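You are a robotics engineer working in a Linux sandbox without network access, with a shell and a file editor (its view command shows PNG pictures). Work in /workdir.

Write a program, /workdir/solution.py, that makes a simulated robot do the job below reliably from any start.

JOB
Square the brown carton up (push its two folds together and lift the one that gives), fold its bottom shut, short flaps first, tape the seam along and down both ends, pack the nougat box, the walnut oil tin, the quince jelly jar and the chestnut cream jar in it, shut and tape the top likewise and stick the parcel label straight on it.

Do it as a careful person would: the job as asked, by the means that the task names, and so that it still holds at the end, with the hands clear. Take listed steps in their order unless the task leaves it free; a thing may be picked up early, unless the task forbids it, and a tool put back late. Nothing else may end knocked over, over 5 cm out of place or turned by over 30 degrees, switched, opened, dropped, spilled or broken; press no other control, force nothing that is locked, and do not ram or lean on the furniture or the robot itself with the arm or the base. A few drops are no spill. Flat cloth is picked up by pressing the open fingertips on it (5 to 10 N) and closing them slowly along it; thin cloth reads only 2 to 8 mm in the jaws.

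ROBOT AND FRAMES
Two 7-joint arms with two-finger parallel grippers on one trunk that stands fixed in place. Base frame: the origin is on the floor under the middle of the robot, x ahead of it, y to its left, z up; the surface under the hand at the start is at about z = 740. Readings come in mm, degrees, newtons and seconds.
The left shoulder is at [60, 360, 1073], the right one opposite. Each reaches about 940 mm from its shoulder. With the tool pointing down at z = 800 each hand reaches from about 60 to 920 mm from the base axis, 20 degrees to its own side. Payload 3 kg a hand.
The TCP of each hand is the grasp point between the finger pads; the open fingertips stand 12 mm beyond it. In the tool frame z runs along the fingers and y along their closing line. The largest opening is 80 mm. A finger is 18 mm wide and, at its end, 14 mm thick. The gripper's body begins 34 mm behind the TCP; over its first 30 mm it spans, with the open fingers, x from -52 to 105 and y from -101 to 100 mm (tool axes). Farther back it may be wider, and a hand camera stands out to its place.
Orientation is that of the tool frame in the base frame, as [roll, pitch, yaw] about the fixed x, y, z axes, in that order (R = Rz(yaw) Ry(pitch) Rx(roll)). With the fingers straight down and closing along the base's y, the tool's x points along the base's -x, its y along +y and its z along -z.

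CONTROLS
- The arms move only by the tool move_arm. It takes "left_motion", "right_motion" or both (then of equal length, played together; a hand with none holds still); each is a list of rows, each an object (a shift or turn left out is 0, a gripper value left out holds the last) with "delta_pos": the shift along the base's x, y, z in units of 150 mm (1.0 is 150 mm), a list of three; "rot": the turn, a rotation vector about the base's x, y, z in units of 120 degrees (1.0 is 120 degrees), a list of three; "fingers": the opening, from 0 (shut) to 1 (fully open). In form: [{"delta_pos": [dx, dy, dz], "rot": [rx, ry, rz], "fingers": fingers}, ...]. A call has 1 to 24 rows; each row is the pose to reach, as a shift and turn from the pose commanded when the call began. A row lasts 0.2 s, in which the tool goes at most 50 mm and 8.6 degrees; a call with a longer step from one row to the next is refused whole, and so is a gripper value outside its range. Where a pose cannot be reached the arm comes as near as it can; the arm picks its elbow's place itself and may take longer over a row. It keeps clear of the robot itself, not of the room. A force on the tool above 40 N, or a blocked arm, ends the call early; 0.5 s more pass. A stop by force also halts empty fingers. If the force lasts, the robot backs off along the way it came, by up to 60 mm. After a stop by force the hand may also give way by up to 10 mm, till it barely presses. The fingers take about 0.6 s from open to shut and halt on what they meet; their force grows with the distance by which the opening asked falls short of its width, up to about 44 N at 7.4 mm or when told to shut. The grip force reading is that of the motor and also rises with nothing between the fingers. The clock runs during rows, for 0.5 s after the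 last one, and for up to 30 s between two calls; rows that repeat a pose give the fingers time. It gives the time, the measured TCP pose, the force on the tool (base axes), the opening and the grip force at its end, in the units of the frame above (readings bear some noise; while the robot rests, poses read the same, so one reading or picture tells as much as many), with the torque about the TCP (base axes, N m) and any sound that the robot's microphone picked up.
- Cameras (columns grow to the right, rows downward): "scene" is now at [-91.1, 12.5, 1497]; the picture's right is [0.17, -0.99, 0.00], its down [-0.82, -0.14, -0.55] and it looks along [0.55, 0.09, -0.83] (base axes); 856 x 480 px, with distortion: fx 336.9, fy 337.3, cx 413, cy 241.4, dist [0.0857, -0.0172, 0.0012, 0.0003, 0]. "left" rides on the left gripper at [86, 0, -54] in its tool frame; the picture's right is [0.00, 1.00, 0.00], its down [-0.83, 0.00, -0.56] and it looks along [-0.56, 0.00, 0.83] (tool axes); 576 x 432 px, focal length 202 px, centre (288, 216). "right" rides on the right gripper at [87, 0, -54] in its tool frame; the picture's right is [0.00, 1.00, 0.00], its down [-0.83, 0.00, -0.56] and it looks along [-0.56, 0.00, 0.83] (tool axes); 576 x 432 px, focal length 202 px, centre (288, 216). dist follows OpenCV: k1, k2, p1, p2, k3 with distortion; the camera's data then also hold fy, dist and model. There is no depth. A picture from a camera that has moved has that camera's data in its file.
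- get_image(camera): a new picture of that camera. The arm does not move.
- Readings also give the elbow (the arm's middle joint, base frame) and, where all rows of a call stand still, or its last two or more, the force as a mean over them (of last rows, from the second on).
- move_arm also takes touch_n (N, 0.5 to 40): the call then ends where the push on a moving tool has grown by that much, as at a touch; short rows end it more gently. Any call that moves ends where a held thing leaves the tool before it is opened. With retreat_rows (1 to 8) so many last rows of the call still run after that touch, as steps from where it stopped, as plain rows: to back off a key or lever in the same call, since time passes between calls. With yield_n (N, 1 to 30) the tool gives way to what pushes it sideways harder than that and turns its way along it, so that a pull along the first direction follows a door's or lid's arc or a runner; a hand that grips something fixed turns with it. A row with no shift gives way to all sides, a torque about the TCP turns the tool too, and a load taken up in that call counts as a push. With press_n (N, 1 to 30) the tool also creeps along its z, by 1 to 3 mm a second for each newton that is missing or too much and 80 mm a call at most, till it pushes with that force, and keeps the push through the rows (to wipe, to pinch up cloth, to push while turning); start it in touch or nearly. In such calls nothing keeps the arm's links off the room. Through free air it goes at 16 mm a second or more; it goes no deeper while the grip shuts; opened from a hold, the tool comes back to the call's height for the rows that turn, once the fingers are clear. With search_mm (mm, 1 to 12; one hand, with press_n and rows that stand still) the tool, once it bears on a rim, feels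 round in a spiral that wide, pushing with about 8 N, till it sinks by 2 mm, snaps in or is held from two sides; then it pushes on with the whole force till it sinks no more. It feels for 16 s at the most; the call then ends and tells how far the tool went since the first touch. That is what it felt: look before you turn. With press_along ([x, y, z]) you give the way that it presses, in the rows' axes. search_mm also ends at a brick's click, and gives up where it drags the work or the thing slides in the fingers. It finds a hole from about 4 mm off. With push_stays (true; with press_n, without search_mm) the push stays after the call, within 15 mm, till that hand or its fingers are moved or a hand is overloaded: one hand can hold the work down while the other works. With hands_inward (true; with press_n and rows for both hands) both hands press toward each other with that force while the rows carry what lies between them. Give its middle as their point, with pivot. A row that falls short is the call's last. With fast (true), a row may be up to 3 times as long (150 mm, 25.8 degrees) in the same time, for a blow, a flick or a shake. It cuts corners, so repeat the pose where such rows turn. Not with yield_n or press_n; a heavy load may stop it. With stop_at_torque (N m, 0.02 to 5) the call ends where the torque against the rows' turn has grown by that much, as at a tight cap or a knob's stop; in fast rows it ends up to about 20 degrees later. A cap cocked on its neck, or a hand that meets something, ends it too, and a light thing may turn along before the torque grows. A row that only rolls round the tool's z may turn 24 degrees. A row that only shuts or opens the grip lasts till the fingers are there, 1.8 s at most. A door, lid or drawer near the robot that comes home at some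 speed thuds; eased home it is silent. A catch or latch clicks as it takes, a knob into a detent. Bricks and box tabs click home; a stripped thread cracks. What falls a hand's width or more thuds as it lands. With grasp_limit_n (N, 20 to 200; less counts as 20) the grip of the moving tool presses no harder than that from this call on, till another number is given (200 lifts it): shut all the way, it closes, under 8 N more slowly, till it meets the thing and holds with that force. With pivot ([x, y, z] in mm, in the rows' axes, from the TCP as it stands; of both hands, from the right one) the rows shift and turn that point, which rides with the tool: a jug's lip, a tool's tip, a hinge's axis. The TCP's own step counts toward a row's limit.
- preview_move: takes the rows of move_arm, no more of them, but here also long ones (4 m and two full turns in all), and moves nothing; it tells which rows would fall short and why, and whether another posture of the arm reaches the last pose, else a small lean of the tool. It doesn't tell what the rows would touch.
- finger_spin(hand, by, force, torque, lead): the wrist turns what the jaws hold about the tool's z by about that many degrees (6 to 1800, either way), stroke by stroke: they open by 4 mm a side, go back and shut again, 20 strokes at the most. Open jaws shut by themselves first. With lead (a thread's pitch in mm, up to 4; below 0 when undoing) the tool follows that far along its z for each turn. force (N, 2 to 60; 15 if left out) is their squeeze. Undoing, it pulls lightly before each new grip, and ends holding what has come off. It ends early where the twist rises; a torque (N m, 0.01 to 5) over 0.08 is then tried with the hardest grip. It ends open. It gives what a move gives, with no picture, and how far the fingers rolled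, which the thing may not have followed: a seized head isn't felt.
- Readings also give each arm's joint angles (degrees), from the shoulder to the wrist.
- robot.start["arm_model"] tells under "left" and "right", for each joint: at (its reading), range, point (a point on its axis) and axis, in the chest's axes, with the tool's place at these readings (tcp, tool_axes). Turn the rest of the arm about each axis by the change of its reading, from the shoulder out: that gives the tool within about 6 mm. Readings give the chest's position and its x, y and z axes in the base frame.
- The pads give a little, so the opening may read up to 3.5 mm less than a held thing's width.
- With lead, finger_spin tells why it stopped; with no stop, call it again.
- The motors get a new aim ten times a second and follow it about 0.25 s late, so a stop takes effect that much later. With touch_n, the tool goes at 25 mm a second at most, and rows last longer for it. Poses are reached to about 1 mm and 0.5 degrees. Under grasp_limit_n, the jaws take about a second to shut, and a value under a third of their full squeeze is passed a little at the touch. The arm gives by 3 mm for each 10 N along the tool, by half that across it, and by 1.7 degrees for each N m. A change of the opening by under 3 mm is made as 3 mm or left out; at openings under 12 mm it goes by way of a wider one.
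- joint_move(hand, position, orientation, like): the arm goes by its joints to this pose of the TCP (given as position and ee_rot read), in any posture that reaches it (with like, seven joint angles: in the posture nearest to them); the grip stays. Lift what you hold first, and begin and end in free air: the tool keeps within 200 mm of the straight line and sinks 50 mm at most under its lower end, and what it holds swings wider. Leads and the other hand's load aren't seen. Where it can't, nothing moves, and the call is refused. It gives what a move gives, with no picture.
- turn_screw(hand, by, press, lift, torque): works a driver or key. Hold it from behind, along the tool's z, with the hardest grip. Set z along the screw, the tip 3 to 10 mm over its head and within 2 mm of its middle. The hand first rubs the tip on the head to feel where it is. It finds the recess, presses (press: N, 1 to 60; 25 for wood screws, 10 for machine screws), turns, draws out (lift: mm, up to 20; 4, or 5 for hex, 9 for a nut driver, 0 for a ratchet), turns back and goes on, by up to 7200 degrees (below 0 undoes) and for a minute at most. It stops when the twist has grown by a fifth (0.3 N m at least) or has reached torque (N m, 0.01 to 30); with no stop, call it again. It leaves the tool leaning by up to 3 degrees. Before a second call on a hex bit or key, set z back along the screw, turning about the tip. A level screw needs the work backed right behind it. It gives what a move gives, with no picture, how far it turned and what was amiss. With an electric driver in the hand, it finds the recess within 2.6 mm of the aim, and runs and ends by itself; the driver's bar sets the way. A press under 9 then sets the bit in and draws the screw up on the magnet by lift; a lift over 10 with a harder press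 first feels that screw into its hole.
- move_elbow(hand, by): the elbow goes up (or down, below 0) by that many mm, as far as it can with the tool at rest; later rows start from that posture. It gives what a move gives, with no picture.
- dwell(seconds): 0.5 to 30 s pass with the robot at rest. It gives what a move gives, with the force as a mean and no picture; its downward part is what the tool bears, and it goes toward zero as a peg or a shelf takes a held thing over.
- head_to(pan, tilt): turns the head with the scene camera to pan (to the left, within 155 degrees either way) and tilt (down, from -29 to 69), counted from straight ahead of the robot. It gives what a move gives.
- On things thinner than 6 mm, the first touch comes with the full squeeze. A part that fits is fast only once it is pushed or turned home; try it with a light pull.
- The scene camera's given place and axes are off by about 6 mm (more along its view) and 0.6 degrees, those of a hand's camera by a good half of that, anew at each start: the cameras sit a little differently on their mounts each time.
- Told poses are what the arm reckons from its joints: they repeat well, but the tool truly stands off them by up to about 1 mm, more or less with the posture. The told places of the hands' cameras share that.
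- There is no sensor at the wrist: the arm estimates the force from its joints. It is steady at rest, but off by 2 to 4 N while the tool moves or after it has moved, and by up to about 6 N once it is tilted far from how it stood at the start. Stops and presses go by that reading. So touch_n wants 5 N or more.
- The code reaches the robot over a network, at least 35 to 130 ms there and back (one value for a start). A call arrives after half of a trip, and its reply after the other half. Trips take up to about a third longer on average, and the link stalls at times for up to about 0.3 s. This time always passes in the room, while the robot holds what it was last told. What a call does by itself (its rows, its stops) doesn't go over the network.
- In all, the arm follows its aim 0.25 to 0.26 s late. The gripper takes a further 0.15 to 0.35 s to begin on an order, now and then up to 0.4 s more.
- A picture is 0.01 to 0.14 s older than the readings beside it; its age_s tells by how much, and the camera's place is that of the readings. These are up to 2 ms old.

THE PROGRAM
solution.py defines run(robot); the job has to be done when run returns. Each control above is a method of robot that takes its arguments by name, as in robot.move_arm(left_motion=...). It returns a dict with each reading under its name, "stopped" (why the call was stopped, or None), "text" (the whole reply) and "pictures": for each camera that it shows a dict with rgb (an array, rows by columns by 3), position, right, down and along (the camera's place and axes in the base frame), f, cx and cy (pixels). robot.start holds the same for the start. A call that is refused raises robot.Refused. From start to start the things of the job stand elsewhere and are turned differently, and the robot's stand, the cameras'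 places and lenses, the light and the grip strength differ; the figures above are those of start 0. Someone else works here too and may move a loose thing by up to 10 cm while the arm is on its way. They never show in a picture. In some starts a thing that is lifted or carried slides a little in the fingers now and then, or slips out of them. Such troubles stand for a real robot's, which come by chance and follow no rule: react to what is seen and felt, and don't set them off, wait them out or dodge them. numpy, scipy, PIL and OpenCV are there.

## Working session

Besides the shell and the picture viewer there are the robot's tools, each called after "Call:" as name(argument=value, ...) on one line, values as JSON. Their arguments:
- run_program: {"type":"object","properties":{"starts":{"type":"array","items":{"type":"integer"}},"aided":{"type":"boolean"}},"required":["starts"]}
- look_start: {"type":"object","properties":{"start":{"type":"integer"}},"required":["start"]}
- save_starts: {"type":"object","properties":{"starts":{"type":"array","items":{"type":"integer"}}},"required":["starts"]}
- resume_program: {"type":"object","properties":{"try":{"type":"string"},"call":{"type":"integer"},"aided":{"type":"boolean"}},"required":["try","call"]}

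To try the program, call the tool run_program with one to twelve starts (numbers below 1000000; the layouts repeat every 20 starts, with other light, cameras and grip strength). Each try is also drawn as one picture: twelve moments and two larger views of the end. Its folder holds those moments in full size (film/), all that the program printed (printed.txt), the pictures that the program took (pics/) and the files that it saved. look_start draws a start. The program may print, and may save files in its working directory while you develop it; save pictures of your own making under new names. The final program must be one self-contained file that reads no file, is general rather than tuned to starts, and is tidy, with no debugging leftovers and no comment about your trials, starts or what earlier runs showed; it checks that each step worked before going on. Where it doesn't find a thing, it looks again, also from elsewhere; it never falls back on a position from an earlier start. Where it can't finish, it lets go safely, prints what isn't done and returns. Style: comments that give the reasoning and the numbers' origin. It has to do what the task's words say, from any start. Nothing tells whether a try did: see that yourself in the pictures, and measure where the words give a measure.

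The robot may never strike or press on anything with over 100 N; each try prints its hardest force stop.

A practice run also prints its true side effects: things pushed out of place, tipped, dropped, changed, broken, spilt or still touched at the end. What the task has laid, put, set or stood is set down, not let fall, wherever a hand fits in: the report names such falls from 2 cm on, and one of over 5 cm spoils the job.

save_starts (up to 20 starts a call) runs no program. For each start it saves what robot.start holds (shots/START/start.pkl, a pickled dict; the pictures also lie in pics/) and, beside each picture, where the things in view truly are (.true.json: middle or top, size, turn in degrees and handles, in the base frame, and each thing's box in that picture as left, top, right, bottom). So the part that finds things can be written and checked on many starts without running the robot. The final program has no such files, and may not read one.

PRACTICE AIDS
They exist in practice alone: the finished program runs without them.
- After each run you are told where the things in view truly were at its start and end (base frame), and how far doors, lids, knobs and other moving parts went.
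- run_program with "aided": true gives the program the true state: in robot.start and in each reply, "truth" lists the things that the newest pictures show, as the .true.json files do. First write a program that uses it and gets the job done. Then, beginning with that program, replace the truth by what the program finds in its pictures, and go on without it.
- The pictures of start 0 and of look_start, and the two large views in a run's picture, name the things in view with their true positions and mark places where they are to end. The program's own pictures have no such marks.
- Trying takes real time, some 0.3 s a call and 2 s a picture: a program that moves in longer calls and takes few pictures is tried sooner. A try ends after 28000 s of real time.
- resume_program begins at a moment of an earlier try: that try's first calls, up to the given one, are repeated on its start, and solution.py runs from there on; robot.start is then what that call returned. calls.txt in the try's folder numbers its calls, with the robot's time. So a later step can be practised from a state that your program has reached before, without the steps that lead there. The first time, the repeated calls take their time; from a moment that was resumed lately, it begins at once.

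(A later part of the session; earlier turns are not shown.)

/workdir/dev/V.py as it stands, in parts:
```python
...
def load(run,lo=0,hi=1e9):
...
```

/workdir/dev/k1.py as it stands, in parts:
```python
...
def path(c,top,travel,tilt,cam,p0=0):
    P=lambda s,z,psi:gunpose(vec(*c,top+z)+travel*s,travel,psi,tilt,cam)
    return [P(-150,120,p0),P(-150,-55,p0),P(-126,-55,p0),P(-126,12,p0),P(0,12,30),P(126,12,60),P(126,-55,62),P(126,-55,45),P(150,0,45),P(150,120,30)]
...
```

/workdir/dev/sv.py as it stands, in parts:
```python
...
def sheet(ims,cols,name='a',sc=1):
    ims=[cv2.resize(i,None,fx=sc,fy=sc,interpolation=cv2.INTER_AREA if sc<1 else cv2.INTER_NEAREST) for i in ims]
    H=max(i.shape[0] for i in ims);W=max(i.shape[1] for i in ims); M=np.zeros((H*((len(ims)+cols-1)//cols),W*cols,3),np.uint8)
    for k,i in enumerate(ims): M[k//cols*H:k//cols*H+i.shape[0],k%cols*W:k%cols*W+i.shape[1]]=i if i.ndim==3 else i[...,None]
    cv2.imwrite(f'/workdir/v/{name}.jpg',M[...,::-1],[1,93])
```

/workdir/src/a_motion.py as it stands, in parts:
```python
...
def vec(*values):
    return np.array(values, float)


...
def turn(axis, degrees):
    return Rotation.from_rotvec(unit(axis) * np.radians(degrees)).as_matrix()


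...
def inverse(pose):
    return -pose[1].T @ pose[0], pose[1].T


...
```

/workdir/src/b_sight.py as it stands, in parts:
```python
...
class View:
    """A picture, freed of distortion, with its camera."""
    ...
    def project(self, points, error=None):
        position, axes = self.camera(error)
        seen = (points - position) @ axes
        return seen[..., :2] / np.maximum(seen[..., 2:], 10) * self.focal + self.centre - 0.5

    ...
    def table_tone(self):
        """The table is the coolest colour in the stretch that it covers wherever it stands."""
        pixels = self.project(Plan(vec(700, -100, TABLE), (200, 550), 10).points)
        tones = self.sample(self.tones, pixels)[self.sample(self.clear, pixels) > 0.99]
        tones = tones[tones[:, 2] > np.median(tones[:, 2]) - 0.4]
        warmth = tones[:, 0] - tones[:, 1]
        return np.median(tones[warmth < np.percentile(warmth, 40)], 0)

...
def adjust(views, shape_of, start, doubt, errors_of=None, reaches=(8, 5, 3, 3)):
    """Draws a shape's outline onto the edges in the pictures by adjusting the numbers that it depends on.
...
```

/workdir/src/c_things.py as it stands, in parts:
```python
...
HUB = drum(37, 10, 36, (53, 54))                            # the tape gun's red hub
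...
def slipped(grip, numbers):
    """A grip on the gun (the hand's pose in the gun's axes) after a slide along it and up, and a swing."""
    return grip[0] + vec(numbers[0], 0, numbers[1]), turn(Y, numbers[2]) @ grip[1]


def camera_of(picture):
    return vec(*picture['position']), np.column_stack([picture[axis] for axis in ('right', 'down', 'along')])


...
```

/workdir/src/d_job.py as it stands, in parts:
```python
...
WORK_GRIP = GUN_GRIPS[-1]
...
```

View /workdir/v/a.png

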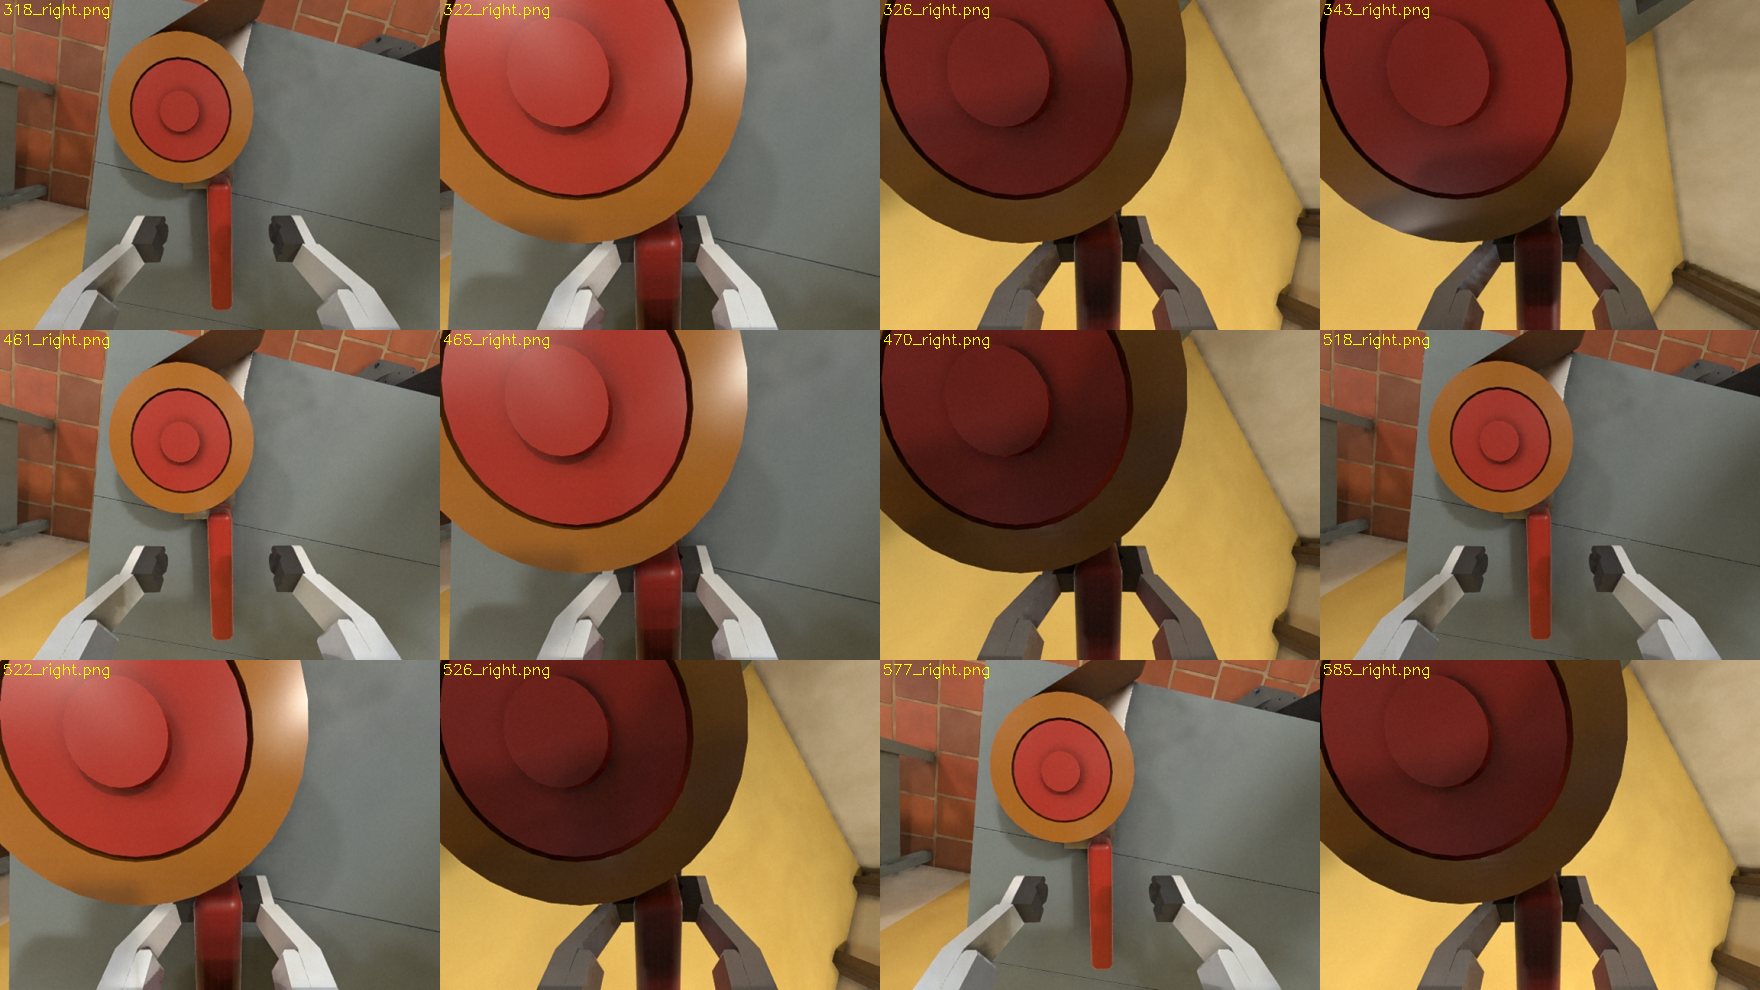

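```bash
cd /workdir; dev/rs >/dev/null; cat > dev/hubcorpus.py <<'EOF'
import glob,json,cv2,numpy as np,pickle,os
out={}
for d in sorted(glob.glob('/workdir/runs/1[01]*_start*')):
    L=[]
    for p in sorted(glob.glob(d+'/pics/*_right.png'),key=lambda p:int(os.path.basename(p).split('_')[0])):
        j=json.load(open(p[:-3]+'json'))
        if j['position'][2]>1120: continue
        im=cv2.imread(p)[40:200:4,60:260:4].astype(float)+4
        if (np.log(im[...,2]/im[...,1])>.45).mean()>.85 and (np.abs(np.log(im[...,0]/im[...,1]))<.35).mean()>.7: L.append((p,j))
    if L: out[os.path.basename(d)]=L
pickle.dump(out,open('/workdir/dev/hubcorpus.pkl','wb')); print(len(out),sum(map(len,out.values())))
EOF
python3 dev/hubcorpus.py
cat > dev/hubtest.py <<'EOF'
exec(open('/workdir/dev/V.py').read())
from multiprocessing import Pool
cv2.setNumThreads(1)
C=pickle.load(open('/workdir/dev/hubcorpus.pkl','rb'))
MOUNT=vec(86.5,0,-54),np.column_stack([(0,1,0),(-.829,0,-.559),(-.559,0,.829)])
def ringmask(v,k=9,depth=.3):
    light=v.tones[...,0]+v.tones[...,2]
    return 1-np.clip(cv2.morphologyEx(light,cv2.MORPH_BLACKHAT,np.ones((k,k),np.uint8))/depth,0,1)
def one(a):
    r,L=a; out=[]
    first=sorted(glob.glob('/workdir/runs/%s/pics/*_right.png'%r),key=lambda p:int(os.path.basename(p).split('_')[0]))[1]; j=json.load(open(first[:-3]+'json'))
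    tone=View('right',dict(j,rgb=np.array(Image.open(first).convert('RGB'))),camera_of(j),np.zeros(6)).table_tone()
    for p,j in L:
        v=View('right',dict(j,rgb=np.array(Image.open(p).convert('RGB'))),MOUNT,np.zeros(6)); v.tones-=np.float32(tone)
        v.clear[365:]=v.clear[268:,:278]=v.clear[268:,298:]=0; v.masks['ring']=ringmask(v); res=[]
        for colour in('red','ring'):
            def hub(n):
                q,R=inverse(slipped(WORK_GRIP,n)); return {colour:[HUB@R.T+q]}
            n,found=adjust([v],hub,[0,0,0],[4,1,6],reaches=(40,24,12,6,4)); res+=[*n,found]
        out.append((r,int(os.path.basename(p).split('_')[0]),np.array(res),j['position'][2]))
    return out
if __name__=='__main__':
    with Pool(2) as p: R=sum(p.map(one,list(C.items())),[])
    pickle.dump(R,open('/tmp/hub.pkl','wb'))
    A=np.array([r[2] for r in R]); np.set_printoptions(precision=2)
    print(len(A),'found red',np.percentile(A[:,3],[0,1,5,20,50]),'ring',np.percentile(A[:,7],[0,1,5,20,50]))
    D=A[:,4:7]-A[:,:3]; print('diff',np.percentile(D,[1,10,50,90,99],axis=0).T)
    for r in R:
        if r[2][7]<.4 or (np.abs(r[2][4:7]-r[2][:3]-np.median(D,0)).max()>2.5): print(r[0],r[1],r[2])
EOF
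timeout 570 python3 dev/hubtest.py | head -70
```

```text
46 535
535 found red [0.05 0.13 0.2  0.35 0.48] ring [0.06 0.09 0.15 0.4  0.56]
diff [[-7.55 -1.35 -0.78  0.21  3.04]
 [-4.24 -1.84 -0.17  3.07 11.64]
 [-6.97 -2.44 -1.13  1.47 11.07]]
101_start36 341 [ 2.09 -7.93 -1.38  0.45  3.58  4.06  7.75  0.39]
101_start36 480 [ 1.89 -8.43 -1.39  0.45  3.31  3.65  7.78  0.36]
101_start37 331 [-0.45  4.14 -0.47  0.4  -1.54  5.16 -1.39  0.4 ]
101_start37 861 [-0.38  2.44  0.98  0.3  -0.74  5.2   2.72  0.44]
101_start42 313 [-1.65 -1.27 -2.83  0.17  3.19  5.11  2.45  0.33]
101_start42 317 [3.69 1.66 0.93 0.31 3.08 4.31 1.77 0.32]
101_start42 330 [2.83 0.41 0.03 0.33 3.15 4.93 2.31 0.35]
101_start42 453 [-1.71 -1.82 -3.35  0.2   2.88  3.57  1.18  0.34]
101_start42 458 [ 3.46  0.53  0.02  0.24  1.55  0.37 -1.55  0.29]
101_start42 471 [ 3.5   0.91  0.5   0.35  2.24  1.5  -0.47  0.32]
101_start42 851 [2.57 3.75 1.55 0.28 2.41 5.14 2.2  0.36]
101_start42 855 [3.89 3.28 1.56 0.23 2.38 4.79 1.92 0.37]
101_start42 869 [2.64 3.63 2.49 0.35 2.05 5.03 2.09 0.38]
101_start42 989 [-1.19 -0.6  -2.04  0.18  3.06  5.09  2.45  0.36]
101_start42 993 [ 1.74  0.25 -1.05  0.23  3.04  4.53  2.02  0.32]
101_start42 1006 [2.43 0.56 0.12 0.32 2.8  4.8  2.13 0.34]
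101_start42 1020 [ 2.09  0.03 -0.64  0.25  3.12  5.35  3.2   0.47]
101_start45 986 [ 1.16 -3.43  0.54  0.51  2.6   4.61  5.67  0.38]
101_start47 313 [ -3.15 -11.48  -0.42   0.37  -9.77  -0.6    9.94   0.08]
101_start47 317 [ -3.   -10.17   1.28   0.26 -13.58  -0.71  12.71   0.06]
101_start47 332 [ -3.   -11.18   0.48   0.38  -3.66 -11.85  -1.03   0.38]
101_start47 456 [ -3.12 -10.91   0.07   0.4   -3.56 -10.97  -0.27   0.37]
101_start47 461 [ -2.51 -11.85   0.08   0.4   -3.61  -9.69   0.73   0.29]
101_start47 474 [ -2.72 -11.58   0.41   0.42 -14.83  -0.92  13.79   0.09]
101_start47 853 [ -3.48 -10.81  -0.11   0.4   -3.85 -10.93  -0.48   0.38]
101_start47 857 [ -2.78  -9.54   0.81   0.31 -10.8    0.13  -7.13   0.13]
101_start47 870 [ -3.29 -10.93   0.53   0.41  -8.45  -0.99   9.01   0.14]
101_start47 884 [ -8.97   0.1  -15.25   0.05  -9.25  -0.52  -5.8    0.12]
101_start47 991 [ -3.21 -11.62  -0.27   0.42 -14.78  -0.83  13.7    0.07]
101_start47 995 [ -2.72  -9.5    1.25   0.4  -20.17  -0.16  -8.22   0.07]
101_start47 1008 [ -2.87 -12.18   0.01   0.44 -16.22  -0.09  -6.09   0.11]
101_start47 1023 [-10.96  -0.62  11.82   0.09  -9.58  -0.01  -5.9    0.06]
101_start50 336 [ 0.24  2.18 -1.14  0.23 -0.02  4.98  0.69  0.29]
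101_start50 340 [ 0.8   2.64  0.37  0.3  -0.05  4.29  0.16  0.26]
101_start50 353 [ 0.63  2.43  0.22  0.3  -0.05  5.05  0.75  0.3 ]
101_start50 474 [ 0.05  2.41 -1.39  0.2  -0.27  5.48  0.67  0.3 ]
101_start50 478 [ 0.6   2.87 -0.13  0.28 -0.54  3.96 -0.68  0.21]
101_start50 492 [ 0.09  2.93  0.22  0.28 -0.48  4.78  0.02  0.27]
101_start50 872 [-0.19  2.53 -1.22  0.21 -0.48  5.37  0.65  0.3 ]
101_start50 876 [ 0.85  2.66 -0.45  0.26 -0.66  4.58 -0.04  0.28]
101_start50 891 [-0.44  3.29  0.51  0.32 -1.22  4.71  0.01  0.3 ]
101_start50 905 [ 0.74  3.6   1.19  0.34 -0.62  6.12  2.    0.56]
101_start50 1012 [ 0.37  2.67 -1.33  0.2  -0.08  5.47  0.51  0.31]
101_start50 1016 [ 1.46  2.87 -0.59  0.22 -0.16  5.05  0.08  0.27]
101_start50 1028 [ 0.5   2.89  0.05  0.29 -0.07  5.32  0.35  0.3 ]
101_start50 1042 [1.61 3.45 0.63 0.32 0.27 6.02 1.42 0.49]
101_start55 931 [1.54 3.66 2.29 0.37 0.22 4.91 1.99 0.39]
105_start61 365 [ 1.68  0.99 -2.25  0.13  0.84  0.98 -2.72  0.18]
105_start61 369 [ 2.39  1.98 -0.55  0.22  1.19  1.31 -2.44  0.15]
105_start61 383 [ 0.76  0.75 -1.49  0.18  0.78  1.14 -2.73  0.15]
105_start61 504 [ 1.29  1.05 -2.5   0.13  0.55  1.32 -2.75  0.16]
105_start61 510 [ 1.68  1.16 -1.68  0.19  0.63  1.28 -2.81  0.15]
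105_start61 523 [ 0.11  0.64 -1.86  0.2   0.42  1.07 -3.03  0.13]
105_start61 979 [ 0.84  1.01 -2.58  0.19  0.8   0.98 -3.07  0.17]
105_start61 983 [ 2.12  1.29 -1.59  0.26  0.86  0.8  -3.22  0.15]
105_start61 996 [ 1.38  0.87 -1.64  0.24  0.85  1.02 -3.03  0.15]
105_start61 1010 [ 1.65  0.88 -1.34  0.28  1.53  1.98 -1.79  0.2 ]
105_start61 1116 [ 1.57  1.52 -2.41  0.15  0.61  0.82 -3.48  0.17]
105_start61 1121 [ 2.58  1.9  -1.58  0.23  0.99  1.02 -3.3   0.13]
105_start61 1135 [ 1.54  1.16 -1.79  0.22  0.64  1.01 -3.26  0.12]
105_start61 1149 [3.06 3.2  0.8  0.3  2.09 4.27 0.39 0.27]
105_start62 314 [ 1.83  3.39 -1.58  0.46  0.99  6.52 -0.49  0.85]
105_start62 326 [ 1.92  3.96 -1.04  0.6   1.1   6.95 -0.11  0.96]
105_start62 403 [ 2.79  4.34 -1.26  0.65  1.92  7.04 -0.59  0.95]
105_start62 527 [ 2.55  3.87 -1.51  0.47  1.61  6.52 -0.79  0.83]
105_start62 539 [ 2.63  4.29 -1.05  0.67  1.75  6.87 -0.43  0.96]Exception ignored on flushing sys.stdout:
BrokenPipeError: [Errno 32] Broken pipe
```

```bash
cd /workdir; python3 - <<'EOF'
s=open('/workdir/dev/hubcorpus.py').read()
s=s.replace("if (np.log(im[...,2]/im[...,1])>.45).mean()>.85 and (np.abs(np.log(im[...,0]/im[...,1]))<.35).mean()>.7:","if (np.log(im[...,2]/im[...,1])>.3).mean()>.85 and (np.log(im[...,0]/im[...,1])>-.5).mean()>.7 and (np.log(im[...,2]/im[...,1])>.7).mean()>.3:")
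open('/workdir/dev/hubcorpus.py','w').write(s)
s=open('/workdir/dev/hubtest.py').read()
a=s.index("        for colour in('red','ring'):"); b=s.index("if __name__")
s=s[:a]+'''        def hub(n):
            q,R=inverse(slipped(WORK_GRIP,n)); return {'ring':[((HUB-vec(37,10,54))@turn(X,n[4]).T+vec(37,10+n[3],54))@R.T+q]}
        if j['along'][2]<-.95:
            lying,found=adjust([v],hub,[0]*5,[4,4,2,4,2],reaches=(40,24,12,6,4)); res=[*lying,found,1]
        elif lying is None: continue
        else:
            n,found=adjust([v],hub,lying,[4,1,6,.3,.3],reaches=(40,24,12,6,4)); res=[*(n-lying),found,0]
        out.append((r,int(os.path.basename(p).split('_')[0]),np.array(res),j['position'][2]))
    return out
if __name__=='__main__':
    with Pool(2) as p: R=sum(p.map(one,list(C.items())),[])
    A=np.array([r[2] for r in R]); np.set_printoptions(precision=2)
    for k in(1,0): B=A[A[:,6]==k]; print(len(B),'found',np.percentile(B[:,5],[0,1,5,20,50]),'\\n',np.percentile(B[:,:5],[1,10,50,90,99],axis=0).T)
    for r in R:
        if r[2][5]<.5 or not r[2][6] and np.abs(r[2][:3]).max()>4: print(r[0],r[1],r[2])
'''
s=s.replace("r,L=a; out=[]","r,L=a; out=[]; lying=None")
open('/workdir/dev/hubtest.py','w').write(s)
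EOF
python3 dev/hubcorpus.py; timeout 570 python3 dev/hubtest.py | head -60
```

```text
48 601
187 found [0.02 0.06 0.97 0.99 1.  ] 
 [[ -3.99  -1.27   0.94   3.35   4.71]
 [-10.53  -5.27   0.67   7.33   8.56]
 [ -0.66   0.04   0.39   0.81   1.9 ]
 [ -4.18  -2.75   0.01   3.2   19.15]
 [ -3.25  -0.34   0.06   0.37   0.71]]
414 found [0.04 0.17 0.85 0.95 0.99] 
 [[-1.18 -0.44  0.03  0.12  0.73]
 [-0.21  0.09  0.31  0.55  0.96]
 [-4.62 -3.29  0.17  0.36  0.83]
 [-0.69 -0.12 -0.03  1.2   2.3 ]
 [-0.18 -0.07  0.03  0.11  0.22]]
101_start37 316 [ 0.07  0.46 -4.16  0.05 -0.17  1.    0.  ]
101_start37 865 [-0.1   0.73 -4.98  0.03 -0.15  0.99  0.  ]
101_start37 879 [-0.77  0.64 -4.49  0.03 -0.11  1.    0.  ]
101_start37 894 [-0.34  0.54 -4.61  2.05  0.01  0.99  0.  ]
101_start37 1004 [-0.11  0.29 -4.13  0.01 -0.1   1.    0.  ]
101_start38 478 [-0.21  0.38 -4.23 -0.06  0.02  1.    0.  ]
101_start38 960 [-0.08  0.49 -4.17 -0.06 -0.14  1.    0.  ]
101_start38 989 [-4.88  0.66 -3.83  2.36 -0.12  0.97  0.  ]
101_start38 1100 [-0.08  0.65 -4.58 -0.08 -0.11  1.    0.  ]
101_start38 1114 [-0.6   0.58 -4.51 -0.09 -0.12  1.    0.  ]
101_start38 1129 [-0.51  0.72 -4.46  1.2  -0.16  1.    0.  ]
105_start60 1188 [-0.08 -0.31 -4.17  0.69  0.1   0.09  0.  ]
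105_start65 1272 [ 0.05  0.18 -0.37  1.11  0.17  0.11  0.  ]
105_start69 320 [ 0.22  0.4  -4.62 -0.04 -0.06  0.98  0.  ]
105_start69 338 [-1.1   0.31 -4.43 -0.04 -0.    1.    0.  ]
107_start77 361 [ 0.02  0.76 -4.53 -0.19 -0.1   0.99  0.  ]
107_start77 375 [-0.4   0.7  -4.19 -0.12 -0.18  0.97  0.  ]
107_start77 501 [ 0.03  1.23 -4.   -0.05 -0.06  0.92  0.  ]
107_start77 1038 [ 0.09  0.97 -4.72 -0.01 -0.17  1.    0.  ]
107_start77 1052 [-0.56  0.93 -4.54  0.02 -0.14  1.    0.  ]
107_start77 1066 [-0.26  0.96 -4.65  1.77 -0.12  0.99  0.  ]
107_start81 1088 [ 0.1   0.31 -4.29 -0.01 -0.03  0.96  0.  ]
110_start103 318 [-3.74  5.76 -3.04  6.72  2.12  0.07  1.  ]
110_start103 322 [-1.68 -8.34  1.71  1.04 -0.3   0.21  1.  ]
110_start103 326 [ 0.02 -4.8  -1.16 -0.16  0.28  0.83  0.  ]
110_start103 343 [-0.24 -4.77 -1.11 -0.09  0.23  0.91  0.  ]
110_start103 465 [-3.59 -7.88  1.08  9.31  0.62  0.04  1.  ]
110_start103 470 [ 1.35  6.14  5.89 -3.68 -0.42  0.44  0.  ]
110_start103 522 [ -4.93   0.42   4.13  27.79 -17.6    0.2    1.  ]
110_start103 526 [-0.87  1.08  1.89 -0.26  0.03  0.34  0.  ]
110_start103 581 [-24.92   4.19  -5.44  18.07 -13.29   0.18   1.  ]
110_start103 585 [ 0.88 -0.14 12.91 -0.    0.03  0.04  0.  ]
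110_start103 638 [ -0.44 -10.47   3.07  25.74  -1.62   0.02   1.  ]
110_start103 642 [ 3.14  0.48 -6.79 -0.7   0.11  0.13  0.  ]
110_start103 696 [ 0.08 -4.94  1.4   7.35  1.22  0.2   1.  ]
110_start103 700 [-4.73 -1.24  5.64 -5.13 -2.06  0.38  0.  ]
110_start105 1293 [ 1.24  0.53 -3.73  1.36  0.22  0.16  0.  ]
110_start105 1335 [ 0.8  -0.21 -1.74  1.22  0.19  0.18  0.  ]
110_start115 613 [-0.05  0.77 -4.34 -0.25  0.02  0.92  0.  ]
```

```bash
cd /workdir; cat > dev/hubsee.py <<'EOF'
exec(open('/workdir/dev/hubtest.py').read().split('def one')[0])
ims=[]
for r,n in (('110_start103',322),('110_start103',470),('105_start60',1188),('110_start105',1293),('107_start77',501)):
    p=glob.glob('/workdir/runs/%s/pics/%d_*.png'%(r,n))[0]; j=json.load(open(p[:-3]+'json'))
    v=View('right',dict(j,rgb=np.array(Image.open(p).convert('RGB'))),MOUNT,np.zeros(6)); im=v.rgb.astype(np.uint8).copy()
    q,R=inverse(WORK_GRIP); cv2.polylines(im,[cv2.convexHull(np.int32(v.project(HUB@R.T+q)))],True,(0,255,255),1)
    ims.append(np.vstack([im[:300,:400]]+[np.repeat((ringmask(v,k,d)[:300,:400]*255).astype(np.uint8)[...,None],3,2) for k,d in((9,.3),(13,.6))]))
sheet(ims,cols=5)
EOF
python3 dev/hubsee.py
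```

```text
(no output)
```

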